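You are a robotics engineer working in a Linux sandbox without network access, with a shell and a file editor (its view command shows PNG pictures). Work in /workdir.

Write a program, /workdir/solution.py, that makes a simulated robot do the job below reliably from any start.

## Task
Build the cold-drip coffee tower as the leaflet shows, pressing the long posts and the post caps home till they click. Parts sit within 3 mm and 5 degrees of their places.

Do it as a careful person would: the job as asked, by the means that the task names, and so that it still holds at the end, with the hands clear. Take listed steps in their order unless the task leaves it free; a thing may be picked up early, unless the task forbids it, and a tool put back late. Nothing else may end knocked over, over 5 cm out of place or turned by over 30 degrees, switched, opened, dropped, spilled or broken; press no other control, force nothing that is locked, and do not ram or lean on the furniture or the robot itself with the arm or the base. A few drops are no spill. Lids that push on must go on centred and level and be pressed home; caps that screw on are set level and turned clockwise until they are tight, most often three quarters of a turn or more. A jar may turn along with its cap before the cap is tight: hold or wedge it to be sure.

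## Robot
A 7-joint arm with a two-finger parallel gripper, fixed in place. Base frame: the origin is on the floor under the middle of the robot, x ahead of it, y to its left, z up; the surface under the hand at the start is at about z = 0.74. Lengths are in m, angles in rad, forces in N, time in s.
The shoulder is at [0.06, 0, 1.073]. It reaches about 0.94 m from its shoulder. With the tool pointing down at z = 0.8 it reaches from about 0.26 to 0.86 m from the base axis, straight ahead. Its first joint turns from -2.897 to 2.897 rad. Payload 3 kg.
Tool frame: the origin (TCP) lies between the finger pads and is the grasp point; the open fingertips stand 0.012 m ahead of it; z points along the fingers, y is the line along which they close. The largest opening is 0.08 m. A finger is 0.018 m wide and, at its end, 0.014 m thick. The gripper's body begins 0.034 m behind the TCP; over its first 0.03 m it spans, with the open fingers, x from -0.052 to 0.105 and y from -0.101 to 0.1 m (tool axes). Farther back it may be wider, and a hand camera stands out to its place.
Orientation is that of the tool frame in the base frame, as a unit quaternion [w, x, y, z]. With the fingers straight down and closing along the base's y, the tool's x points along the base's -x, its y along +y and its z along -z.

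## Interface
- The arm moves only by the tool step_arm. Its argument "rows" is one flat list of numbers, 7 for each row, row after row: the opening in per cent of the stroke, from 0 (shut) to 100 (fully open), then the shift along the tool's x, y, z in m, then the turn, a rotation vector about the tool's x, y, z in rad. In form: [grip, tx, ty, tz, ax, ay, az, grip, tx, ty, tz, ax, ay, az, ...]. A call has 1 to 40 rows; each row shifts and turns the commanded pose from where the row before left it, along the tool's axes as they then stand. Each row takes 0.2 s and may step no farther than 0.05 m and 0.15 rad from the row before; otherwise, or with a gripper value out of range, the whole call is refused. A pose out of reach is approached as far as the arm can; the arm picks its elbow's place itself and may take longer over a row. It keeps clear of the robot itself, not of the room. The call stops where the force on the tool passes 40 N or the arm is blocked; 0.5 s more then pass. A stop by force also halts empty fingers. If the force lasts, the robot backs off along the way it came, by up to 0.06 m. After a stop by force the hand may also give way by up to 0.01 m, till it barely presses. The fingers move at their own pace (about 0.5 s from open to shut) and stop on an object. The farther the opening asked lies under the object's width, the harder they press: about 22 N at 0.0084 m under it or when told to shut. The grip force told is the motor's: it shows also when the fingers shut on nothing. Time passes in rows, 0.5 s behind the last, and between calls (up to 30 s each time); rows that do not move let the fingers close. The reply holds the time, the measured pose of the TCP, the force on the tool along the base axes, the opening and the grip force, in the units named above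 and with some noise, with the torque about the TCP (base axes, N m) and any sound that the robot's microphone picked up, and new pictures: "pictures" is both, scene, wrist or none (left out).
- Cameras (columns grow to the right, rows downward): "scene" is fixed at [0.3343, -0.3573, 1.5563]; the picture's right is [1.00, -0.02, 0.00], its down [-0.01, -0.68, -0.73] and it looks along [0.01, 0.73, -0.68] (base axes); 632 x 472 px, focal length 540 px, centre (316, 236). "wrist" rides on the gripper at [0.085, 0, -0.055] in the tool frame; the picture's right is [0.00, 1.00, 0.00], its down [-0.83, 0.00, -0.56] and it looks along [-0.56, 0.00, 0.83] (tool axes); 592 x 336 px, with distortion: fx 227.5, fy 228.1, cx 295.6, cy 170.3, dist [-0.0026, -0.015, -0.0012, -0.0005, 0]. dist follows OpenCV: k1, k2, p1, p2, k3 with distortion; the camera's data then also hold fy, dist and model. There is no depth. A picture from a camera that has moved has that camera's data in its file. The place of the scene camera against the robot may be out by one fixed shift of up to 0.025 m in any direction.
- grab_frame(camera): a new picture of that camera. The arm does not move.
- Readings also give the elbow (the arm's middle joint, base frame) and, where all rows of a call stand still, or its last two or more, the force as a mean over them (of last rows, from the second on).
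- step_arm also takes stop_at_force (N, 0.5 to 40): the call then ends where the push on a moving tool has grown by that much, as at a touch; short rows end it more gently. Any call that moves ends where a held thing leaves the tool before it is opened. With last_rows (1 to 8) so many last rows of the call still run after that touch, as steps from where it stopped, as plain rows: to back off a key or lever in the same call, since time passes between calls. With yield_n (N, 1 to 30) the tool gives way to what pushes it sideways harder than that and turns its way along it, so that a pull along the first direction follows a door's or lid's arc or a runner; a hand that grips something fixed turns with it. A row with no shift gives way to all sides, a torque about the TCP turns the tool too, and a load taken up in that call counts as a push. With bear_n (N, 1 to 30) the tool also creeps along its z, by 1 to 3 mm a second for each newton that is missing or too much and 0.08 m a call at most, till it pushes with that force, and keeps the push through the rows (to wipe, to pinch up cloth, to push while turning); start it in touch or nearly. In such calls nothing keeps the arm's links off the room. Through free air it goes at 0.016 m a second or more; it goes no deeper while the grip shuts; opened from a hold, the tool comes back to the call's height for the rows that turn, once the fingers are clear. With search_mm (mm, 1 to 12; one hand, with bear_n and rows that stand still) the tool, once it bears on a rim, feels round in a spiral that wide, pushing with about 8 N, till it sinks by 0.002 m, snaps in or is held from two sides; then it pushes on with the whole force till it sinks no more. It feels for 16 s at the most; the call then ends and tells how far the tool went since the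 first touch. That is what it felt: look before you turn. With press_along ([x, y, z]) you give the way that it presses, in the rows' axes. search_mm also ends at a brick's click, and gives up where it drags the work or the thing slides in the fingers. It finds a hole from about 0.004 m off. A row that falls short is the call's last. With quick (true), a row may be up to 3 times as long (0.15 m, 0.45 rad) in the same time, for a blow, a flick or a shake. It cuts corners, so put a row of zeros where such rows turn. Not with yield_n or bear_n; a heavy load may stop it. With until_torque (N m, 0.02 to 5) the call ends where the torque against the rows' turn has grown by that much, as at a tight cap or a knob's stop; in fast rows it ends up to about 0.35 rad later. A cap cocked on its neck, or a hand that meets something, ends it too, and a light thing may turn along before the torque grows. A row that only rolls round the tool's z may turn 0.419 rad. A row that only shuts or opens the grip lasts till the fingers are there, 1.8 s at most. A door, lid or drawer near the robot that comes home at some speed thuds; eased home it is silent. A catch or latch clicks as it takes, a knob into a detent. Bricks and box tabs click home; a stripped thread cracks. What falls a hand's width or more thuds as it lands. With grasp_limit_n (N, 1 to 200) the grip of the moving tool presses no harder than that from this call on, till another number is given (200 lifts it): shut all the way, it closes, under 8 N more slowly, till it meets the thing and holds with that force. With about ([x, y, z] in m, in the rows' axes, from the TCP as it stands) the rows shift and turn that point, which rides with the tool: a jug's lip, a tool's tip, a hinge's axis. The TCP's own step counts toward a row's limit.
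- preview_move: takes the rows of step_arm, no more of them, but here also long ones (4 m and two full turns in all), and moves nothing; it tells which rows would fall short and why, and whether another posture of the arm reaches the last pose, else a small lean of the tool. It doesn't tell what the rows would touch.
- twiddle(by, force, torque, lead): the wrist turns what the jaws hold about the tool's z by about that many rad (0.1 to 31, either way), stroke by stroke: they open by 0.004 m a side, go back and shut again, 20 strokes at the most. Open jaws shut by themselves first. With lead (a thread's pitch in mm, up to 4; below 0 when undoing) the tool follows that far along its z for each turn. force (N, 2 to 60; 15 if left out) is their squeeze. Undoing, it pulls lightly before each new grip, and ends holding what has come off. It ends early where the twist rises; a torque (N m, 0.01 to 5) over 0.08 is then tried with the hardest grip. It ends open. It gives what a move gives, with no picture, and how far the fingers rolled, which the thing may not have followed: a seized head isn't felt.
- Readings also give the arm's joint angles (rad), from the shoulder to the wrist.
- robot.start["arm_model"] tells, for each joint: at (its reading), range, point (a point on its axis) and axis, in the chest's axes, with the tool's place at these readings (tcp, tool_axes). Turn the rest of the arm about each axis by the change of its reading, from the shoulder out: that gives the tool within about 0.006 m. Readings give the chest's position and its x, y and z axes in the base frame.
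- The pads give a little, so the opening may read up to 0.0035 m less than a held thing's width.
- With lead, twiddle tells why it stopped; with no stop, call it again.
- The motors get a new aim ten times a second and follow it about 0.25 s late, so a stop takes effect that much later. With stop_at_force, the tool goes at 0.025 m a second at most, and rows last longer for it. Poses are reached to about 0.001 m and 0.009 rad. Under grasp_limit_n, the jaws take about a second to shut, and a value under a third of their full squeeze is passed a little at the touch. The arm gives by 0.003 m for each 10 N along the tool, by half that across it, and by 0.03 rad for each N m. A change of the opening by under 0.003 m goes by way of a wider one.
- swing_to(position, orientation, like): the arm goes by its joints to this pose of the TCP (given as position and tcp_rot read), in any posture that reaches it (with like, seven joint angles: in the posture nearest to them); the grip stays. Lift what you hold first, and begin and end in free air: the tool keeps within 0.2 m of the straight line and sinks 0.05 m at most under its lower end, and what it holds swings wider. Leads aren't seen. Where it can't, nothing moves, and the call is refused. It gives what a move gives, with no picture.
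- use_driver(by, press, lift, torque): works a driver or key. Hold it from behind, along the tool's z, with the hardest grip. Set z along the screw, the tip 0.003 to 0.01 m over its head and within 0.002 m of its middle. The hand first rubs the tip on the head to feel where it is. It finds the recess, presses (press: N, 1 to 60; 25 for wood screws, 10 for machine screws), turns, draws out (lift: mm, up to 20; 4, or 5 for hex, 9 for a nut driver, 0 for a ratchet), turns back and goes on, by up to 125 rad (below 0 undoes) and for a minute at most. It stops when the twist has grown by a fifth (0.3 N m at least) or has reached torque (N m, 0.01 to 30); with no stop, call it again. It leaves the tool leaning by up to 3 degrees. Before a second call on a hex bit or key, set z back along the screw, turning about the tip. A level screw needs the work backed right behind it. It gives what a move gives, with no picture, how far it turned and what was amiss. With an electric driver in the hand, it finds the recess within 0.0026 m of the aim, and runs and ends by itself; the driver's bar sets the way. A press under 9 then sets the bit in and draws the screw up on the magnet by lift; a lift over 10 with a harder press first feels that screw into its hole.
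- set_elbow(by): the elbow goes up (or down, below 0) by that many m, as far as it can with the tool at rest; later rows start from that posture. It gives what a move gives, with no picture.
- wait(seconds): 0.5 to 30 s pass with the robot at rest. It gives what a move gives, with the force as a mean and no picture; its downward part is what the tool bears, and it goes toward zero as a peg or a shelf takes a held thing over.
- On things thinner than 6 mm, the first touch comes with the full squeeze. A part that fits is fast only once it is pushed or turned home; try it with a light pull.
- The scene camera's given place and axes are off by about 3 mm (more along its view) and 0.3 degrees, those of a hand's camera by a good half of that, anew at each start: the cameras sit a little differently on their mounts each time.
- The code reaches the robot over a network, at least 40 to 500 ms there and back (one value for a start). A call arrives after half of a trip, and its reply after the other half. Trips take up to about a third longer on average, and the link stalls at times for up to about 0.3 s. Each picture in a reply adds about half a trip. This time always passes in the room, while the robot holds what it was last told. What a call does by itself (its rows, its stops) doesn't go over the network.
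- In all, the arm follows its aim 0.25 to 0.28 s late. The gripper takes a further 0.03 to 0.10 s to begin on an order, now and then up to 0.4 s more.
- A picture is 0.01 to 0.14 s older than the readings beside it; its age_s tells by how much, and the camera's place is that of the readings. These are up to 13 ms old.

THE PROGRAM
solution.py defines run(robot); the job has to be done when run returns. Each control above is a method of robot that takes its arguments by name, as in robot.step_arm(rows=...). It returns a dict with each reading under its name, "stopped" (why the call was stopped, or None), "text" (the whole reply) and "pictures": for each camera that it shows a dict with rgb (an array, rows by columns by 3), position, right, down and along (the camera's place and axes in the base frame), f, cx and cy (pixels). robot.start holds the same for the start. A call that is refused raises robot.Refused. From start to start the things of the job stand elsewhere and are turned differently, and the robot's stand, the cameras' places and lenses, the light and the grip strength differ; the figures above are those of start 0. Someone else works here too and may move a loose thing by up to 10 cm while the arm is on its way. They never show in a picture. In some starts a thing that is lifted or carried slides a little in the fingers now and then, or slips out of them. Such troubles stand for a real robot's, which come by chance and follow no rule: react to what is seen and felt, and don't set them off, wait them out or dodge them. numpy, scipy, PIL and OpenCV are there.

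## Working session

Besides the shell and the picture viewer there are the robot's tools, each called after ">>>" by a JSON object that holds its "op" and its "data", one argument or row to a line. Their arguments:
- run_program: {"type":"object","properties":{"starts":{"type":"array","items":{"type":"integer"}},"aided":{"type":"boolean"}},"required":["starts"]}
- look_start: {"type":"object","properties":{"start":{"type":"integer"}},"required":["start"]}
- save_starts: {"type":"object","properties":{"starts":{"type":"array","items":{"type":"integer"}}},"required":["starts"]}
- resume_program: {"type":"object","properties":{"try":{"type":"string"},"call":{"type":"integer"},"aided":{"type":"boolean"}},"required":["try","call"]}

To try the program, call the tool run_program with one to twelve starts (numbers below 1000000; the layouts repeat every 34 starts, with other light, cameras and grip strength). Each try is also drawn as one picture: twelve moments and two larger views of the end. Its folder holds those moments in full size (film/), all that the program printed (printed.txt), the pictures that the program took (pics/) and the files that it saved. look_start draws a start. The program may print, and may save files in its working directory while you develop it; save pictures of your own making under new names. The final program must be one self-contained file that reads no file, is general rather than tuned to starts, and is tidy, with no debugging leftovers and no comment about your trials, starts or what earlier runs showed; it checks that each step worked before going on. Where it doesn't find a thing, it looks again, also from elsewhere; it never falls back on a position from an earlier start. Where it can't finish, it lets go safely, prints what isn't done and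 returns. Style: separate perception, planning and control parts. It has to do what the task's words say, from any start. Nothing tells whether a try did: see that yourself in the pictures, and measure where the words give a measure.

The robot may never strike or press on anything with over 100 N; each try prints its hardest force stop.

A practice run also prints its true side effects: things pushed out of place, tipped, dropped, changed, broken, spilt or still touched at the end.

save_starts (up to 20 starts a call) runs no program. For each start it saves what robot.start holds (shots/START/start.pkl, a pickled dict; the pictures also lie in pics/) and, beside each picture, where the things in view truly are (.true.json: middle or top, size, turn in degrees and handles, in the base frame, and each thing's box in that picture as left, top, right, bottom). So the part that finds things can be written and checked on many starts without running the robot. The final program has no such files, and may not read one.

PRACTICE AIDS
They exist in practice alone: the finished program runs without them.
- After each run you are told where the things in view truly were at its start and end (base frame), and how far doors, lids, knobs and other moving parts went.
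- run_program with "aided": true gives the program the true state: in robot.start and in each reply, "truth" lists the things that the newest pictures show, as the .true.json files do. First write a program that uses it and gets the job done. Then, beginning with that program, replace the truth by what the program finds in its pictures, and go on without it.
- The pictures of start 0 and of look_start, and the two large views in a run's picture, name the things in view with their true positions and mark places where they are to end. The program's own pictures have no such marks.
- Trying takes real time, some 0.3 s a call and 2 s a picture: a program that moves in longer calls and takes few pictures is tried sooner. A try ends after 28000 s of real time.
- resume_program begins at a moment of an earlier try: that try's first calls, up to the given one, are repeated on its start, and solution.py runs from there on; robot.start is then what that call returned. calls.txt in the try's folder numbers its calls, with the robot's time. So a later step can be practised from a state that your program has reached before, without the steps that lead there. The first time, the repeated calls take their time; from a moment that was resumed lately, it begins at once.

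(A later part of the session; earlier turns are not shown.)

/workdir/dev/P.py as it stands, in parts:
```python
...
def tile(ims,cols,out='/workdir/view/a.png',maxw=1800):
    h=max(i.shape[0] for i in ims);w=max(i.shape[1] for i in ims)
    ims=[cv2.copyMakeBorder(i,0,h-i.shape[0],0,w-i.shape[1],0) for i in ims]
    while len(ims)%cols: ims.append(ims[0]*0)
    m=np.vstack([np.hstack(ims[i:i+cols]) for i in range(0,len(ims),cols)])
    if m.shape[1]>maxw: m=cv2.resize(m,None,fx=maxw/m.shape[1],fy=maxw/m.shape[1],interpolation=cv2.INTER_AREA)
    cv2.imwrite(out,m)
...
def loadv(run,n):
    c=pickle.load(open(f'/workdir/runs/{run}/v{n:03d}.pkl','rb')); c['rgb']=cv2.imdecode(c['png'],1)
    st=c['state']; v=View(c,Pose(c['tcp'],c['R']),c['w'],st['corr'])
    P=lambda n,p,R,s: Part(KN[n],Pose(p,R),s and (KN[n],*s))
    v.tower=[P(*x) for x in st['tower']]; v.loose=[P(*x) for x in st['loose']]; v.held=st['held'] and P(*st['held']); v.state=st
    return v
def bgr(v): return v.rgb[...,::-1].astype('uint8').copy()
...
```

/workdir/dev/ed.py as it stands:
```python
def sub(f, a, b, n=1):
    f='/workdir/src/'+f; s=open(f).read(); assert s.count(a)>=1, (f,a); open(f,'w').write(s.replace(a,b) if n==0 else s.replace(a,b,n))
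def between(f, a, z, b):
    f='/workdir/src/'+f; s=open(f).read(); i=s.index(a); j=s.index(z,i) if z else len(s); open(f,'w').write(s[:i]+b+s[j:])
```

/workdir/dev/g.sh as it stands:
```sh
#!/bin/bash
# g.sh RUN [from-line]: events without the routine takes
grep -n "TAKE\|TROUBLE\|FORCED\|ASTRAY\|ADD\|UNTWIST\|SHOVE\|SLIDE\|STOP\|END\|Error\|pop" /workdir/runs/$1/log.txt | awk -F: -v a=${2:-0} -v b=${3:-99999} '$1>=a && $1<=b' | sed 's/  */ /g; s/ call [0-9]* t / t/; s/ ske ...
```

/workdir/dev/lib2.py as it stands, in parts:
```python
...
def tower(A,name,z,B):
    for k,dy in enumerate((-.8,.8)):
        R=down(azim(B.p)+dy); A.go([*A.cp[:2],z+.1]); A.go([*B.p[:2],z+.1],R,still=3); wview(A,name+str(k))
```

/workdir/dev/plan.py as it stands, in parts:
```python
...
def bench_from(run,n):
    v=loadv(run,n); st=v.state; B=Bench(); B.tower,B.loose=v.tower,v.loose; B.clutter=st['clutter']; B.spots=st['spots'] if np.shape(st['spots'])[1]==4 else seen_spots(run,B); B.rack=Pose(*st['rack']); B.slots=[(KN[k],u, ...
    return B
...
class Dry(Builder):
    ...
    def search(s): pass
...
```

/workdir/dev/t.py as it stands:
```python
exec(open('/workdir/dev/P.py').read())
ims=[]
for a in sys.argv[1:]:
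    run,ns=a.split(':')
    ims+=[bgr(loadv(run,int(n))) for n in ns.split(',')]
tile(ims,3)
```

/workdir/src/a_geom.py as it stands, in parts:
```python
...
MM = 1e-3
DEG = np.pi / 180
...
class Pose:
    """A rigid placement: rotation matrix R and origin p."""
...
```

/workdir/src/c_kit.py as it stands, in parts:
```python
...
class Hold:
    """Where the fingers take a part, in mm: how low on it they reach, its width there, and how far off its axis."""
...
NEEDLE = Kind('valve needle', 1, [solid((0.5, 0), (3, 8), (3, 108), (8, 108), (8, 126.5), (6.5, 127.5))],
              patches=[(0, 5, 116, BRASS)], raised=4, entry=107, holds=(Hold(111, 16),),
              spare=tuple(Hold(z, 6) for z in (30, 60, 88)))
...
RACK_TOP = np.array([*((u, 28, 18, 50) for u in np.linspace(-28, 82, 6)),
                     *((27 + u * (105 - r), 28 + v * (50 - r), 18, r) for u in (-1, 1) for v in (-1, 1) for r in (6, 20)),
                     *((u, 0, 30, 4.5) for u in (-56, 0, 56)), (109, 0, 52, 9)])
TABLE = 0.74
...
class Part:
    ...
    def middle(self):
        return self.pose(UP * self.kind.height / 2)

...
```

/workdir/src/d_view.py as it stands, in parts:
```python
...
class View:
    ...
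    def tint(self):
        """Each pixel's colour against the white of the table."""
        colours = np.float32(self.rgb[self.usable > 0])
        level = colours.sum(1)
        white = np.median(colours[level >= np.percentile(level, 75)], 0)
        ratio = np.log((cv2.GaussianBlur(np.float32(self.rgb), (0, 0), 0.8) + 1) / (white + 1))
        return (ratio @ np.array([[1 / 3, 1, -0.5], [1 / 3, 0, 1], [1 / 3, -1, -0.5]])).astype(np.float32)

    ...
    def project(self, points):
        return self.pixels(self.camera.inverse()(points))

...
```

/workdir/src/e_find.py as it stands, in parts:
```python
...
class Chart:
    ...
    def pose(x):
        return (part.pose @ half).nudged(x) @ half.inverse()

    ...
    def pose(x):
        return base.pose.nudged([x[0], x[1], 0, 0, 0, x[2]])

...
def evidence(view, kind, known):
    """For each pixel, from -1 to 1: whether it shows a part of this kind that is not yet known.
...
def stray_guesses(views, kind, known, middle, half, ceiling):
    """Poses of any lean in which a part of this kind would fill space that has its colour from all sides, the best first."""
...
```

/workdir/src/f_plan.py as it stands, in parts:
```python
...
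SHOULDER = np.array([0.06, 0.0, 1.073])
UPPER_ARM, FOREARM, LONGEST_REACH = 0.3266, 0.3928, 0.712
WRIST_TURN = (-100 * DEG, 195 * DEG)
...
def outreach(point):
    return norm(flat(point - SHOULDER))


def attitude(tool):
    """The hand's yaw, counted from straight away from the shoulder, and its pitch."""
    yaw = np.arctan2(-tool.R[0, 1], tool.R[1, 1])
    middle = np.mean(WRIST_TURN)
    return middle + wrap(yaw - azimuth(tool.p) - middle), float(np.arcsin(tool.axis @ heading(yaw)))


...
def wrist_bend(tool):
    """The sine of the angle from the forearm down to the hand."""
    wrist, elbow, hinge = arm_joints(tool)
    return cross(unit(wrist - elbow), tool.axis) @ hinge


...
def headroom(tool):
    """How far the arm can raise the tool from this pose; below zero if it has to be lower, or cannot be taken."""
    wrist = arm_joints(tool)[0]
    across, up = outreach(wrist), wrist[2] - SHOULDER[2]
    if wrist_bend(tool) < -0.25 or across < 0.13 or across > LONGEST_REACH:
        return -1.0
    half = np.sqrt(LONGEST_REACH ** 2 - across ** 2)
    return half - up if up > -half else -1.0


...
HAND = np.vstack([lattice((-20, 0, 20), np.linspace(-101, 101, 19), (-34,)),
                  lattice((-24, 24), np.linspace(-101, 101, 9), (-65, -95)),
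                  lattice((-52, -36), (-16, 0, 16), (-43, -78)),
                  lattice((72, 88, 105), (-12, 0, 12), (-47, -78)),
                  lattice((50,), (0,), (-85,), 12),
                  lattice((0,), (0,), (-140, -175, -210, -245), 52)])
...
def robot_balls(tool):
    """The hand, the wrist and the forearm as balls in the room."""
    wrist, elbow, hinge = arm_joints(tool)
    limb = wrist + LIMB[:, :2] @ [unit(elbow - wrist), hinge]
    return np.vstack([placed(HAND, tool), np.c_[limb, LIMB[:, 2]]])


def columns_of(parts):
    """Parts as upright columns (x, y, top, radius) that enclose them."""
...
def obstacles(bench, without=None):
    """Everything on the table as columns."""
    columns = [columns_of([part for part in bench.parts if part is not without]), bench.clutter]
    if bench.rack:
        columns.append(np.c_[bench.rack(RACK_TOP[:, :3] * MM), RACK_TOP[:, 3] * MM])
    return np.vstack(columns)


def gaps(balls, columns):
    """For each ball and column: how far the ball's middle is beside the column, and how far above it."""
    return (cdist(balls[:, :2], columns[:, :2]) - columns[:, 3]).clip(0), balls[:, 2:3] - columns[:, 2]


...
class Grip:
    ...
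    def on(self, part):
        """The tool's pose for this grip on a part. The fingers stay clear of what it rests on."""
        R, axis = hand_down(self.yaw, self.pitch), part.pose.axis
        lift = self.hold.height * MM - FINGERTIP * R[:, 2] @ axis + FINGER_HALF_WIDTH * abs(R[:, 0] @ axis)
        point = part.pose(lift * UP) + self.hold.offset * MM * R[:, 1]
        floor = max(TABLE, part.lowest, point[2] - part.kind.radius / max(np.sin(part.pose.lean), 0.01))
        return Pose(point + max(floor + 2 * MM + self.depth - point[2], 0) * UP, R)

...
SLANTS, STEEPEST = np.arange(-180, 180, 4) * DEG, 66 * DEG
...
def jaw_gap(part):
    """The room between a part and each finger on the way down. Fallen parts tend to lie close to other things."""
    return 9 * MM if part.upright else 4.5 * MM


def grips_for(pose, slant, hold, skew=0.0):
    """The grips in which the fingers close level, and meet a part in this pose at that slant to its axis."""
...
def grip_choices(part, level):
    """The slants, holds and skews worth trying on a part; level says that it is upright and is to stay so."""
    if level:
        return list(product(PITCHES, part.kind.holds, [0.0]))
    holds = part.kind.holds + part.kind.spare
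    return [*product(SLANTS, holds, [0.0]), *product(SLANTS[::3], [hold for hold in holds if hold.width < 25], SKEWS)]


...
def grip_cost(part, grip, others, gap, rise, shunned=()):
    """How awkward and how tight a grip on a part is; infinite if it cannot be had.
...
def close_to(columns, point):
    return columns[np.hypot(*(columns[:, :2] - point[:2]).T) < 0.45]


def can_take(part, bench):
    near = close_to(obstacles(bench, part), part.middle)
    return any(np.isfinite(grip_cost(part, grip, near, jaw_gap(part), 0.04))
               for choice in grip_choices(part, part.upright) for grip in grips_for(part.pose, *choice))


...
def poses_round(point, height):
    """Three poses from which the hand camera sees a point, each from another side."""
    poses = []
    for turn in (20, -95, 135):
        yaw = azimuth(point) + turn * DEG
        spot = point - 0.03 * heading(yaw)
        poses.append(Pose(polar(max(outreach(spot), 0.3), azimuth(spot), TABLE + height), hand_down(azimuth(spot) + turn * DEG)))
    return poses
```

```bash
cd /workdir; dev/g.sh 033_start83 | tail -25; echo; dev/g.sh 033_start88 | tail -30
```

```text
231: FORCED DROP ('short post', 1, 0.5) [373.6 479.8 327.5]
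232: !! part slipped out of the fingers @ 357
237: ASTRAY short post v90 [437.1 474.9 -0.4] lean 0 to 0
238: ASTRAY short post v93 [437.4 475. -0.3] lean 0 to 0
239: ADD short post [437.4 475. -0.3] lean 0 to 0
240:TAKE short post t1000 at [437.4 475. -0.3] turn 128->2 hold 108 cost 2.1 goal [248.1 408.8 185.7]
254:TAKE short post t1038 at [570.9 305.4 18. ] turn 64->26 hold 108 cost 1.1 goal [317.3 318.4 185.7]
269:TAKE short post t1082 at [593.9 254.4 18. ] turn 69->-17 hold 108 cost 1.1 goal [361.4 424.2 185.7]
283:TAKE round shelf t1124 at [-67.4 632.9 0. ] turn 84->37 hold -56 cost 0.8 goal [308.5 383.8 291.3]
298:TAKE post cap t1177 at [438.6 334.9 0. ] lean 0 pitch -42->-42 turn -71->-68 hold 3 cost 30.6 goal [246.6 408.9 301.5]
309: HEARD snap, pop net 3 call 467 F [ 0.8 -0.1 -1.9] z 319.1
319:TAKE post cap t1249 at [483.8 374.6 0. ] lean 0 pitch -34->-34 turn -91->-64 hold 3 cost 32.0 goal [317.6 319.2 301.5]
334:TAKE post cap t1297 at [523.2 199.9 0. ] turn 17->3 hold 3 cost 6.4 goal [360.5 424.7 301.5]
337: STOP call 505 ['position: [0.5223, 0.2007, 0.785]', 'contact_force: [0.5, 0.0, 0.3]', 'mean force: [-0.2, -0.04, 0.48]', 'grip_width: 0.0', 'gripper_force: 22.7', 'j
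338: !! part slipped out of the fingers @ 505
342:TAKE post cap t1346 at [521.7 200.6 0. ] turn 17->3 hold 3 cost 6.4 goal [360.5 424.7 301.5]
364:TAKE water flask t1409 at [ 75.2 615.2 0. ] turn 1->-0 hold 90 cost 0.2 goal [308. 384.2 287.2]
380:TAKE flask lid t1454 at [ 57.7 741.4 0. ] turn -0->-0 hold 9 cost 2.2 goal [308. 385. 383.8]
394:TAKE valve needle t1501 at [615.2 206.2 4. ] turn 4->-0 hold 111 cost 4.3 goal [307.9 384.6 296.5]
401: FORCED DROP ('valve needle', 1, 0.3) [481.2 285.5 363.5]
402: !! part slipped out of the fingers @ 587
407: ASTRAY valve needle views [138, 139, 140] -> None
411: ASTRAY valve needle views [141, 142, 143, 144, 145, 146, 147, 148, 149, 150, 151, 152, 153, 154, 155, 156, 157, 158, 159, 160, 161, 162, 163, 164] -> None
415: ASTRAY valve needle views [165, 166, 167, 168, 169, 170, 171, 172, 173, 174, 175, 176, 177, 178, 179, 180, 181, 182, 183, 184, 185, 186, 187, 188] -> None
417:END cpu 204 s, t 1885, calls 705, tower 19, clicks 6

386: ASTRAY valve needle v145 [484.6 506.9 117.7] lean 154 to -35
387: ADD valve needle [484.6 506.9 117.7] lean 154 to -35
388: SHOVE valve needle [484.6 506.9 117.7] lean 154 to -35
389: SHOVE valve needle [484.6 506.9 117.7] lean 154 to -35
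390: !! hand cannot get at the valve needle @ 642
395: SHOVE valve needle [483.5 507.1 117.7] lean 154 to -35
396: SHOVE valve needle [483.5 507.1 117.7] lean 154 to -35
397: !! hand cannot get at the valve needle @ 649
403: SHOVE valve needle [482.2 507.1 117.7] lean 154 to -35
404: SHOVE valve needle [482.2 507.1 117.7] lean 154 to -35
405: !! hand cannot get at the valve needle @ 657
411: SHOVE valve needle [483.5 506.5 117.7] lean 154 to -35
412: SHOVE valve needle [483.5 506.5 117.7] lean 154 to -35
413: !! hand cannot get at the valve needle @ 664
419: SHOVE valve needle [482.4 506.9 117.7] lean 154 to -35
420: SHOVE valve needle [482.4 506.9 117.7] lean 154 to -35
421: !! hand cannot get at the valve needle @ 671
427: ASTRAY valve needle v160 [607.7 443.7 6.8] lean 76 to 155
428: ASTRAY valve needle v163 [620.6 437.6 0.1] lean 72 to 154
429: ADD valve needle [620.6 437.6 0.1] lean 72 to 154
430: SHOVE valve needle [620.6 437.6 0.1] lean 72 to 154
431: SHOVE valve needle [620.6 437.6 0.1] lean 72 to 154
432: !! hand cannot get at the valve needle @ 684
438: SHOVE valve needle [620.3 437.9 0.1] lean 72 to 154
439: SHOVE valve needle [620.3 437.9 0.1] lean 72 to 154
440: !! hand cannot get at the valve needle @ 691
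446: SHOVE valve needle [621.3 437.1 0.1] lean 72 to 154
447: SHOVE valve needle [621.3 437.1 0.1] lean 72 to 154
448: !! hand cannot get at the valve needle @ 698
450:END cpu 228 s, t 1806, calls 701, tower 19, clicks 6
```

```bash
cd /workdir/dev; python - <<'E'
from ed import *
sub('f_plan.py','UPPER_ARM, FOREARM, LONGEST_REACH = 0.3266, 0.3928, 0.712','UPPER_ARM, FOREARM = 0.3266, 0.3928\nSHORTEST_REACH, LONGEST_REACH = 0.222, 0.712   # from the shoulder to the wrist')
sub('f_plan.py','''    if wrist_bend(tool) < -0.25 or across < 0.13 or across > LONGEST_REACH:
''','''    if wrist_bend(tool) < -0.25 or across < 0.13 or across > LONGEST_REACH or np.hypot(across, max(up, 0)) < SHORTEST_REACH:
''')
sub('f_plan.py','max(outreach(spot), 0.3)','max(outreach(spot), 0.32)')
E
cd /workdir; (OMP_NUM_THREADS=1 python dev/plan.py $(seq 0 2 33) > /tmp/p0.txt 2>&1 &); OMP_NUM_THREADS=1 python dev/plan.py $(seq 1 2 33) > /tmp/p1.txt 2>&1; sleep 20; cat /tmp/p0.txt /tmp/p1.txt | sort -n
```

```text
0 r0.56  | 47 47 47 | 10s
1 r0.59  | 47 47 47 | 11s
2 r0.67  | 47 47 172 | 11s
3 r0.64  | 47 47 47 | 11s
4 r0.48  | 47 47 47 | 10s
5 r0.66 STAND glca:20/4 | 47 47 47 | 13s
6 r0.53  | 47 47 47 | 9s
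7 r0.53 flli:-34/12 | 47 47 47 | 10s
8 r0.66 STAND poca:0/1 | 47 47 47 | 16s
9 r0.63  | 47 47 47 | 9s
10 r0.77 vane:27/8 | 47 47 47 | 9s
11 r0.56 poca:-27/15 | 47 172 47 | 9s
12 r0.49 STAND poca:20/11 | 47 47 47 | 15s
13 r0.61  | 47 47 47 | 9s
14 r0.60  | 47 47 47 | 10s
15 r0.46 STAND fuli:0/1, poca:-34/30 | 47 172 47 | 16s
16 r0.73  | 47 47 47 | 11s
17 r0.62  | 47 47 47 | 11s
18 r0.53  | 47 47 47 | 10s
19 r0.49 STAND fuli:-20/5 | 47 47 47 | 16s
20 r0.69  | 47 47 47 | 12s
21 r0.70  | 47 47 47 | 12s
22 r0.54  | 47 47 47 | 10s
23 r0.54  | 47 47 47 | 10s
24 r0.50  | 47 47 47 | 11s
25 r0.58 STAND fuli:10/2, poca:-34/26 | 47 47 47 | 18s
26 r0.58  | 47 47 47 | 14s
27 r0.58  | 47 47 47 | 13s
28 r0.47  | 47 47 47 | 13s
29 r0.47 STAND poca:0/1 | 47 47 47 | 20s
30 r0.47 STAND fuli:0/4 | 47 47 47 | 19s
31 r0.58 grcy:34/12 | 47 47 47 | 14s
32 r0.63  | 47 47 47 | 14s
33 r0.60  | 47 47 47 | 14s
```

```bash
cd /workdir; OMP_NUM_THREADS=1 python dev/t.py 033_start83:138,139,140 033_start88:160,163,164
```

```text
(no output)
```

View /workdir/view/a.png

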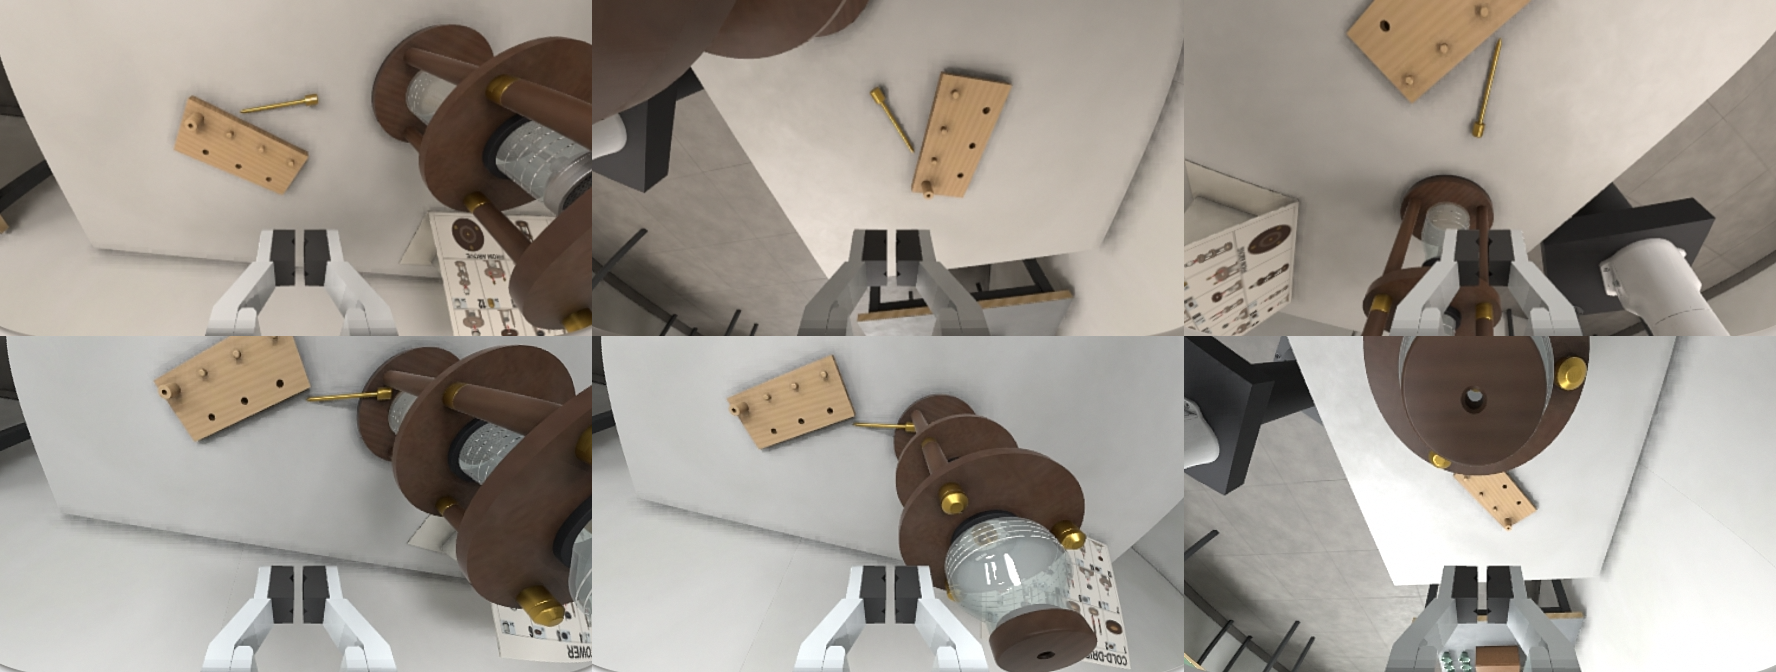

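```bash
cd /workdir; cat > /tmp/n1.py <<'E'
exec(open('/workdir/dev/P.py').read())
ims=[]
for run,ns in (('033_start83',[138,139,140]),('033_start88',[160,161,162])):
    V=[loadv(run,n) for n in ns]; v=V[-1]; known=v.tower+v.loose
    mid=np.mean([x.tool.p for x in V],0)
    G=stray_guesses(V,NEEDLE,known,mid,.25,max(p.middle[2] for p in v.tower)+.12)
    for x in V:
        e=evidence(x,NEEDLE,known); im=cv2.cvtColor(((e+1)*127).astype('uint8'),cv2.COLOR_GRAY2BGR)
        for g in G:
            a,b=x.project(g(np.array([[0,0,0],[0,0,.127]]))); cv2.line(im,tuple(a.astype(int)),tuple(b.astype(int)),(0,0,255),1)
        ims.append(im)
    if run.endswith('83'):
      for x in V:
        p=x.project(np.array([[.508,.268,.746]]))[0].astype(int); print(p, x.tint[p[1]-2:p[1]+3,p[0]].round(2).tolist())
        R=Pose(*x.state['rack']); p=x.project(R([[.03,.028,.018]]))[0].astype(int); print(' rack',x.tint[p[1],p[0]])
tile(ims,3)
E
OMP_NUM_THREADS=1 python /tmp/n1.py
```

```text
[276 105] [[-0.4099999964237213, 0.28999999165534973, 0.07000000029802322], [-0.38999998569488525, 0.47999998927116394, 0.12999999523162842], [-0.3700000047683716, 0.5799999833106995, 0.17000000178813934], [-0.5600000023841858, 0.6700000166893005, 0.1899999976158142], [-0.7200000286102295, 0.5600000023841858, 0.14000000059604645]]
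 rack [-0.27  0.42  0.04]
[303 124] [[-0.6899999976158142, 0.6800000071525574, 0.20999999344348907], [-0.5199999809265137, 0.6100000143051147, 0.20000000298023224], [-0.36000001430511475, 0.5199999809265137, 0.17000000178813934], [-0.28999999165534973, 0.44999998807907104, 0.15000000596046448], [-0.27000001072883606, 0.3799999952316284, 0.11999999731779099]]
 rack [-0.27  0.42  0.03]
[303  91] [[-0.6800000071525574, 0.6700000166893005, 0.18000000715255737], [-0.5699999928474426, 0.5799999833106995, 0.1599999964237213], [-0.5, 0.5299999713897705, 0.14000000059604645], [-0.4699999988079071, 0.5299999713897705, 0.15000000596046448], [-0.46000000834465027, 0.550000011920929, 0.15000000596046448]]
 rack [-0.35  0.43  0.04]
```

View /workdir/view/a.png

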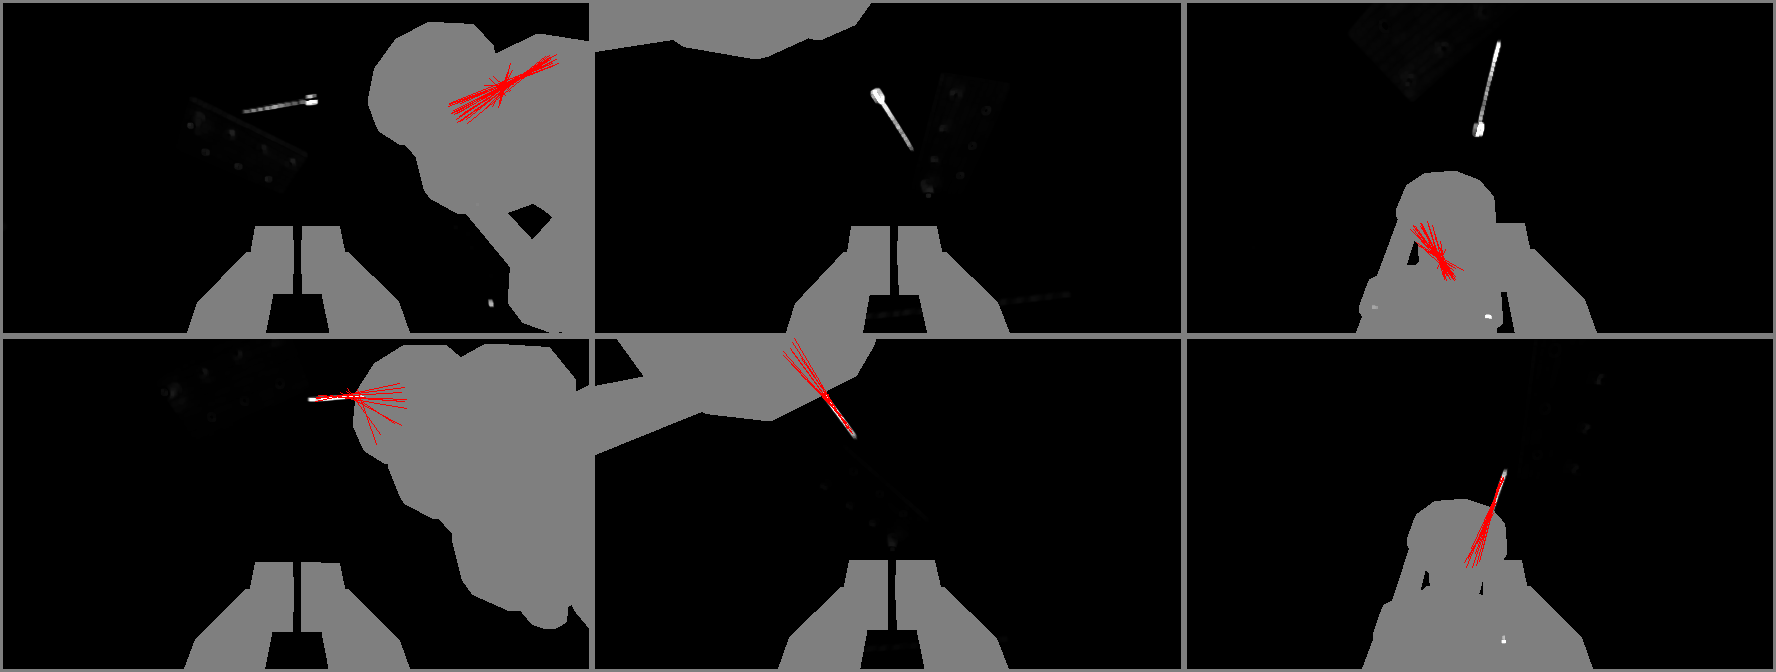

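```bash
cd /workdir; dev/g.sh 033_start88 330 390; cat > /tmp/n2.py <<'E'
exec(open('/workdir/dev/plan.py').read().split("if __name__")[0])
import glob
n=len(glob.glob('/workdir/runs/033_start88/v*.pkl'))-1
B=bench_from('033_start88',n); p=B.loose[0]; print(p.kind.name,p.pose.p,p.pose.axis,B.tower[0].pose.p,'rack',B.rack.p,B.rack.yaw/DEG,'clutter',B.clutter)
print('can',can_take(p,B))
near=close_to(obstacles(B,p),p.middle)
for name,cols in (('all',near),('tower',columns_of(B.tower)),('rack',np.c_[B.rack(RACK_TOP[:, :3] * MM), RACK_TOP[:, 3] * MM]),('clutter',B.clutter)):
  ok=[(round(c),g.hold.height,round(g.pitch/DEG),round(g.yaw/DEG),round(g.skew/DEG)) for ch in grip_choices(p,False) for g in grips_for(p.pose,*ch) for c in [grip_cost(p,g,cols,jaw_gap(p),.04)] if np.isfinite(c)]
  print(name,len(ok),sorted(ok)[:8])
E
OMP_NUM_THREADS=1 python /tmp/n2.py
```

```text
341:TAKE water flask t1382 at [640.6 81.3 0. ] turn 2->1 hold 90 cost 0.2 goal [484.7 537.9 287.2]
356:TAKE flask lid t1427 at [213.9 794.2 0. ] lean 0 pitch 10->10 turn 1->2 hold 9 cost 3.2 goal [485.8 538.5 383.8]
372:TAKE valve needle t1471 at [774.9 315. 4. ] lean 0 pitch 10->10 turn -3->2 hold 111 cost 4.8 goal [485.7 538. 296.5]
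379: FORCED DROP ('valve needle', 1, 0.7) [531.1 496. 552. ]
380: !! part slipped out of the fingers @ 629
385: ASTRAY valve needle v142 [479.4 505.1 115.2] lean 152 to -30
386: ASTRAY valve needle v145 [484.6 506.9 117.7] lean 154 to -35
387: ADD valve needle [484.6 506.9 117.7] lean 154 to -35
388: SHOVE valve needle [484.6 506.9 117.7] lean 154 to -35
389: SHOVE valve needle [484.6 506.9 117.7] lean 154 to -35
390: !! hand cannot get at the valve needle @ 642
valve needle [0.62 0.44 0.74] [-0.86  0.41  0.31] [0.49 0.54 0.74] rack [0.67 0.33 0.74] -9.593746041316695 clutter [[ 0.21  1.01  0.77  0.01]
 [ 0.21  1.02  0.79  0.01]
 [ 0.23  1.02  0.81  0.01]
 [ 0.23  1.05  0.83  0.01]
 [ 0.23  1.06  0.84  0.01]
 [ 0.24  0.95  0.77  0.01]
 [ 0.24  0.97  0.77  0.01]
 [ 0.25  0.98  0.78  0.01]
 [ 0.25  1.01  0.82  0.01]
 [ 0.24  1.02  0.83  0.01]
 [ 0.24  1.05  0.86  0.01]
 [ 0.26  0.96  0.79  0.01]
 [ 0.26  0.98  0.8   0.01]
 [ 0.26  1.    0.82  0.01]
 [ 0.25  1.02  0.84  0.01]
 [ 0.26  1.05  0.88  0.01]
 [ 0.26  1.08  0.92  0.01]
 [ 0.29  0.96  0.83  0.01]
 [ 0.28  0.99  0.86  0.01]
 [ 0.28  0.99  0.87  0.01]
 [ 0.28  1.02  0.89  0.01]
 [ 0.29  1.05  0.93  0.01]
 [ 0.27  1.07  0.89  0.01]
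 [ 0.3   0.87  0.77  0.01]
 [ 0.31  0.88  0.78  0.01]
 [ 0.31  0.93  0.84  0.01]
 [ 0.29  0.96  0.83  0.01]
 [ 0.31  0.98  0.89  0.01]
 [ 0.31  1.    0.88  0.01]
 [ 0.31  1.03  0.92  0.01]
 [ 0.31  1.04  0.91  0.01]
 [ 0.29  1.06  0.94  0.01]
 [ 0.3   1.08  0.96  0.01]
 [ 0.31  0.87  0.77  0.01]
 [ 0.33  0.88  0.81  0.01]
 [ 0.33  0.89  0.82  0.01]
 [ 0.33  0.93  0.84  0.01]
 [ 0.33  0.94  0.87  0.01]
 [ 0.32  0.97  0.89  0.01]
 [ 0.32  0.98  0.91  0.01]
 [ 0.32  1.01  0.92  0.01]
 [ 0.33  1.02  0.94  0.01]
 [ 0.32  1.04  0.95  0.01]
 [ 0.32  1.06  0.97  0.01]
 [ 0.34  0.88  0.84  0.01]
 [ 0.34  0.9   0.83  0.01]
 [ 0.34  0.94  0.89  0.01]
 [ 0.33  0.95  0.92  0.01]
 [ 0.35  0.97  0.92  0.01]
 [ 0.35  1.03  0.99  0.01]
 [ 0.34  1.03  0.96  0.01]
 [ 0.36  0.87  0.84  0.01]
 [ 0.36  0.89  0.85  0.01]
 [ 0.36  0.9   0.87  0.01]
 [ 0.37  0.93  0.91  0.01]
 [ 0.36  0.95  0.92  0.01]
 [ 0.36  0.96  0.94  0.01]
 [ 0.37  0.97  0.96  0.01]
 [ 0.35  1.01  0.98  0.01]
 [ 0.35  1.03  0.99  0.01]
 [ 0.36  1.03  0.99  0.01]
 [ 0.39  0.77  0.77  0.01]
 [ 0.38  0.78  0.78  0.01]
 [ 0.38  0.79  0.78  0.01]
 [ 0.39  0.83  0.83  0.01]
 [ 0.39  0.84  0.85  0.01]
 [ 0.37  0.87  0.83  0.01]
 [ 0.39  0.89  0.89  0.01]
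 [ 0.38  0.89  0.86  0.01]
 [ 0.39  0.93  0.94  0.01]
 [ 0.38  0.93  0.89  0.01]
 [ 0.38  0.97  0.97  0.01]
 [ 0.39  0.98  0.99  0.01]
 [ 0.4   0.75  0.78  0.01]
 [ 0.4   0.78  0.82  0.01]
 [ 0.4   0.8   0.83  0.01]
 [ 0.41  0.83  0.86  0.01]
 [ 0.4   0.85  0.86  0.01]
 [ 0.41  0.86  0.89  0.01]
 [ 0.41  0.88  0.91  0.01]
 [ 0.4   0.91  0.94  0.01]
 [ 0.4   0.93  0.94  0.01]
 [ 0.4   0.95  0.98  0.01]
 [ 0.41  0.96  0.99  0.01]
 [ 0.39  0.97  0.99  0.01]
 [ 0.42  0.78  0.83  0.01]
 [ 0.42  0.8   0.83  0.01]
 [ 0.43  0.83  0.89  0.01]
 [ 0.42  0.84  0.91  0.01]
 [ 0.42  0.85  0.91  0.01]
 [ 0.41  0.88  0.9   0.01]
 [ 0.43  0.91  0.97  0.01]
 [ 0.43  0.92  0.99  0.01]
 [ 0.41  0.95  0.99  0.01]
 [ 0.45  0.77  0.84  0.01]
 [ 0.45  0.79  0.87  0.01]
 [ 0.45  0.83  0.9   0.01]
 [ 0.45  0.85  0.94  0.01]
 [ 0.45  0.86  0.95  0.01]
 [ 0.44  0.88  0.94  0.01]
 [ 0.45  0.9   0.98  0.01]
 [ 0.44  0.92  0.99  0.01]
 [ 0.46  0.74  0.83  0.01]
 [ 0.45  0.77  0.84  0.01]
 [ 0.47  0.78  0.89  0.01]
 [ 0.47  0.8   0.92  0.01]
 [ 0.47  0.82  0.93  0.01]
 [ 0.47  0.85  0.99  0.01]
 [ 0.47  0.86  0.97  0.01]
 [ 0.48  0.77  0.89  0.01]
 [ 0.49  0.79  0.92  0.01]
 [ 0.49  0.8   0.94  0.01]
 [ 0.49  0.81  0.95  0.01]
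 [ 0.49  0.83  0.98  0.01]
 [ 0.48  0.85  0.98  0.01]
 [ 0.49  0.79  0.93  0.01]
 [ 0.51  0.81  0.97  0.01]
 [ 0.49  0.82  0.99  0.01]
 [ 0.52  0.8   0.98  0.01]
 [ 0.52  0.81  0.98  0.01]
 [ 1.12 -0.43  0.77  0.01]
 [ 1.13 -0.43  0.77  0.01]]
can False
all 0 []
tower 0 []
rack 375 [(1, 60, -16, 334, 0), (1, 60, -12, 334, 0), (1, 60, -8, 334, 0), (1, 60, -4, 154, 0), (1, 60, -4, 334, 0), (1, 60, 0, 154, 0), (1, 60, 0, 334, 0), (1, 60, 4, 154, 0)]
clutter 536 [(1, 30, -12, 334, 0), (1, 30, -8, 334, 0), (1, 30, -4, 334, 0), (1, 30, 4, 154, 0), (1, 30, 8, 154, 0), (1, 60, -20, 334, 0), (1, 60, -16, 334, 0), (1, 60, -12, 334, 0)]
```

```bash
cd /workdir; cat > /tmp/n2.py <<'E'
exec(open('/workdir/dev/plan.py').read().split("if __name__")[0])
import glob
n=len(glob.glob('/workdir/runs/033_start88/v*.pkl'))-1
B=bench_from('033_start88',n); p=B.loose[0]
cols=columns_of(B.tower); print(cols[np.argsort(-cols[:,3])][:8])
for h in (12,30):
  for slant in SLANTS[::2]:
    for g in grips_for(p.pose,slant,Hold(h,6)):
        tool=g.on(p); body=robot_balls(tool); beside,above=gaps(body,cols); c=(np.sqrt(beside**2+above.clip(0)**2)-body[:,3:]).min(1)
        if g.pitch*np.cos(g.yaw-2.7)>0: print(h,'yaw %.0f pitch %.0f turn %.0f head %.2f bend %.2f hand %.0f limb %.0f table %.0f'%(g.yaw/DEG,g.pitch/DEG,attitude(tool)[0]/DEG,headroom(tool),wrist_bend(tool),c[:len(HAND)].min()*1e3,c[len(HAND):].min()*1e3,((body[:,2]-body[:,3]).min()-TABLE)*1e3),'%.0f'%grip_cost(p,g,cols,.0045,.04))
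E
OMP_NUM_THREADS=1 python /tmp/n2.py
```

```text
[[0.49 0.54 0.76 0.08]
 [0.49 0.54 0.92 0.08]
 [0.49 0.54 1.04 0.08]
 [0.49 0.54 1.07 0.05]
 [0.49 0.54 1.08 0.05]
 [0.49 0.54 1.09 0.04]
 [0.49 0.54 0.81 0.04]
 [0.49 0.54 1.1  0.04]]
12 yaw 334 pitch -60 turn -64 head -1.00 bend 0.94 hand 60 limb 106 table -8 inf
12 yaw 334 pitch -52 turn -65 head -1.00 bend 0.97 hand 42 limb 85 table 2 inf
12 yaw 334 pitch -44 turn -65 head 0.27 bend 0.99 hand 25 limb 58 table 12 inf
12 yaw 334 pitch -36 turn -65 head 0.32 bend 1.00 hand 9 limb 30 table 21 inf
12 yaw 334 pitch -28 turn -65 head 0.36 bend 0.98 hand 0 limb 5 table 31 inf
12 yaw 334 pitch -20 turn -65 head 0.40 bend 0.94 hand 0 limb -22 table 39 inf
12 yaw 334 pitch -12 turn -65 head 0.43 bend 0.89 hand 0 limb -44 table 45 inf
12 yaw 334 pitch -4 turn -65 head 0.46 bend 0.82 hand 0 limb -55 table 47 inf
12 yaw 154 pitch 4 turn 115 head 0.46 bend 0.82 hand 11 limb -55 table 47 inf
12 yaw 154 pitch 12 turn 115 head 0.43 bend 0.89 hand 19 limb -44 table 40 inf
12 yaw 154 pitch 20 turn 115 head 0.40 bend 0.94 hand 28 limb -22 table 25 inf
12 yaw 154 pitch 28 turn 115 head 0.36 bend 0.98 hand 38 limb 5 table 9 inf
12 yaw 154 pitch 36 turn 115 head 0.32 bend 1.00 hand 49 limb 30 table -6 inf
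12 yaw 154 pitch 44 turn 115 head 0.27 bend 0.99 hand 60 limb 58 table -22 inf
12 yaw 154 pitch 52 turn 115 head -1.00 bend 0.97 hand 71 limb 85 table -37 inf
12 yaw 154 pitch 60 turn 116 head -1.00 bend 0.94 hand 83 limb 106 table -51 inf
30 yaw 334 pitch -60 turn -66 head -1.00 bend 0.94 hand 43 limb 95 table -7 inf
30 yaw 334 pitch -52 turn -66 head -1.00 bend 0.97 hand 25 limb 72 table 3 inf
30 yaw 334 pitch -44 turn -66 head 0.31 bend 1.00 hand 9 limb 43 table 14 inf
30 yaw 334 pitch -36 turn -66 head 0.35 bend 1.00 hand 0 limb 16 table 24 inf
30 yaw 334 pitch -28 turn -66 head 0.38 bend 0.97 hand 0 limb -9 table 34 inf
30 yaw 334 pitch -20 turn -66 head 0.41 bend 0.93 hand 0 limb -36 table 43 inf
30 yaw 334 pitch -12 turn -67 head 0.44 bend 0.88 hand 0 limb -55 table 49 inf
30 yaw 334 pitch -4 turn -67 head 0.47 bend 0.81 hand -9 limb -58 table 52 inf
30 yaw 154 pitch 4 turn 113 head 0.47 bend 0.81 hand 0 limb -58 table 52 inf
30 yaw 154 pitch 12 turn 113 head 0.44 bend 0.88 hand 2 limb -55 table 44 inf
30 yaw 154 pitch 20 turn 114 head 0.41 bend 0.93 hand 11 limb -36 table 28 inf
30 yaw 154 pitch 28 turn 114 head 0.38 bend 0.97 hand 21 limb -9 table 12 inf
30 yaw 154 pitch 36 turn 114 head 0.35 bend 1.00 hand 32 limb 16 table -4 inf
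30 yaw 154 pitch 44 turn 114 head 0.31 bend 1.00 hand 43 limb 43 table -20 inf
30 yaw 154 pitch 52 turn 114 head -1.00 bend 0.97 hand 54 limb 72 table -36 inf
30 yaw 154 pitch 60 turn 114 head -1.00 bend 0.94 hand 66 limb 95 table -51 inf
```

```bash
cd /workdir; cat > /tmp/st.py <<'E'
import glob,re
tot=0;runs=0;out=[]
for f in sorted(glob.glob('runs/*/log.txt')):
    L=open(f).read().splitlines(); last=None; n=0
    for i,l in enumerate(L):
        if l.startswith('TAKE'): last=l; n+=1
        if 'STOP call' in l and 'left the tool' in l and last:
            pos=re.search(r'position: \[([^\]]*)\]',l).group(1); call=int(re.search(r'call (\d+)',l).group(1))
            m=re.match(r'TAKE (.*?) call (\d+) t (\d+) at \[([^\]]*)\].*goal \[([^\]]*)\]',last)
            if not m: out.append((f,last[:60],pos)); continue
            a=[float(x) for x in m.group(4).split()]; g=[float(x) for x in m.group(5).split()]; p=[float(x)*1e3 for x in pos.split(',')]
            d=lambda u,v:((u[0]-v[0])**2+(u[1]-v[1])**2)**.5
            out.append((f.split('/')[1],m.group(1),'calls+%d'%(call-int(m.group(2))),'from start %.0f to goal %.0f z %.0f'%(d(a,p),d(g,p),p[2]-740)))
    tot+=n;runs+=1
print(tot,runs)
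for o in out: print(*o)
E
python /tmp/st.py
```

```text
Traceback (most recent call last):
  File "/tmp/st.py", line 8, in <module>
    pos=re.search(r'position: \[([^\]]*)\]',l).group(1); call=int(re.search(r'call (\d+)',l).group(1))
        ^^^^^^^^^^^^^^^^^^^^^^^^^^^^^^^^^^^^^^^^^^^^
AttributeError: 'NoneType' object has no attribute 'group'
```

```bash
cd /workdir; sed -i "s/if 'STOP call' in l and 'left the tool' in l and last:/if 'STOP call' in l and 'left the tool' in l and last and 'position' in l:/" /tmp/st.py; python /tmp/st.py; grep -c "slipped out" runs/*/log.txt | grep -v ":0" | tr '\n' ' '
```

```text
635 76
027_start42 long post calls+10 from start 298 to goal 65 z 401
027_start47 long post calls+8 from start 192 to goal 178 z 402
027_start59 short post calls+10 from start 2 to goal 272 z 363
029_start72 short post calls+8 from start 0 to goal 0 z 150
029_start73 short post calls+8 from start 1 to goal 1 z 150
030_start73 long post calls+10 from start 200 to goal 85 z 218
031_start73 long post calls+8 from start 120 to goal 169 z 67
032_start77 long post calls+8 from start 177 to goal 410 z 47
032_start77 post cap calls+9 from start 2 to goal 191 z 261
032_start78 round shelf calls+10 from start 55 to goal 217 z 186
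032_start78 shower lid calls+9 from start 200 to goal 226 z 154
032_start80 shower lid calls+9 from start 118 to goal 188 z 206
032_start80 shower lid calls+9 from start 173 to goal 117 z 244
032_start81 shower lid calls+8 from start 1 to goal 300 z 49
033_start83 post cap calls+8 from start 1 to goal 276 z 45
033_start84 long post calls+10 from start 198 to goal 193 z 121
033_start84 post cap calls+8 from start 0 to goal 297 z 44
033_start85 long post calls+9 from start 166 to goal 47 z 224
runs/024_start13/log.txt:1 runs/025_start1/log.txt:1 runs/025_start9/log.txt:1 runs/027_start42/log.txt:1 runs/027_start47/log.txt:1 runs/027_start59/log.txt:1 runs/029_start70/log.txt:1 runs/029_start71/log.txt:1 runs/029_start72/log.txt:2 runs/029_start73/log.txt:2 runs/030_start73/log.txt:1 runs/031_start71/log.txt:1 runs/031_start72/log.txt:1 runs/031_start73/log.txt:2 runs/031_start74/log.txt:1 runs/031_start75/log.txt:1 runs/031_start76/log.txt:1 runs/032_start77/log.txt:5 runs/032_start78/log.txt:4 runs/032_start79/log.txt:2 runs/032_start80/log.txt:4 runs/032_start81/log.txt:4 runs/032_start82/log.txt:1 runs/033_start83/log.txt:4 runs/033_start84/log.txt:4 runs/033_start85/log.txt:1 runs/033_start86/log.txt:1 runs/033_start87/log.txt:1 runs/033_start88/log.txt:1 
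```

```bash
cd /workdir; sed -n 379,392p runs/033_start88/log.txt | cut -c1-200; cat > /tmp/n3.py <<'E'
exec(open('/workdir/dev/P.py').read())
V=[loadv('033_start88',n) for n in range(142,151)]; p=V[-1].loose[0]; ims=[]
for x in V:
    im=bgr(x); a,b=x.project(p.pose(np.array([[0,0,0],[0,0,.127]]))); cv2.circle(im,tuple(a.astype(int)),4,(0,0,255),1); cv2.circle(im,tuple(b.astype(int)),7,(255,0,0),1); ims.append(im)
tile(ims,3)
E
OMP_NUM_THREADS=1 python /tmp/n3.py
```

```text
  FORCED DROP ('valve needle', 1, 0.7) [531.1 496.  552. ]
  TROUBLE ('the part slipped out of the fingers',) call 629
    feel 0 mm 12.0 N free F [-0.1 -0.  -0. ] w 0.1 tip [532.6 497.5 540.2]
  follow_tower True [485.4 537.8   0. ]
  CHECK views [142, 143, 144] at [531.1 496.  552. ] missing ['valve needle']
  take_in 3 views; missing ['valve needle']
  ASTRAY valve needle views [142, 143, 144] -> valve needle [479.4 505.1 115.2] lean 152 to -30
  ASTRAY valve needle views [145, 146, 147, 144, 142] -> valve needle [484.6 506.9 117.7] lean 154 to -35
  ADD valve needle [484.6 506.9 117.7] lean 154 to -35
  SHOVE valve needle [484.6 506.9 117.7] lean 154 to -35
  SHOVE valve needle [484.6 506.9 117.7] lean 154 to -35
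  TROUBLE ('the hand cannot get at the valve needle',) call 642
    feel 0 mm 12.0 N free F [-0.   0.1 -0.1] w 3.9 tip [536.8 488.8 435. ]
  follow_tower True [485.6 537.6   0. ]
```

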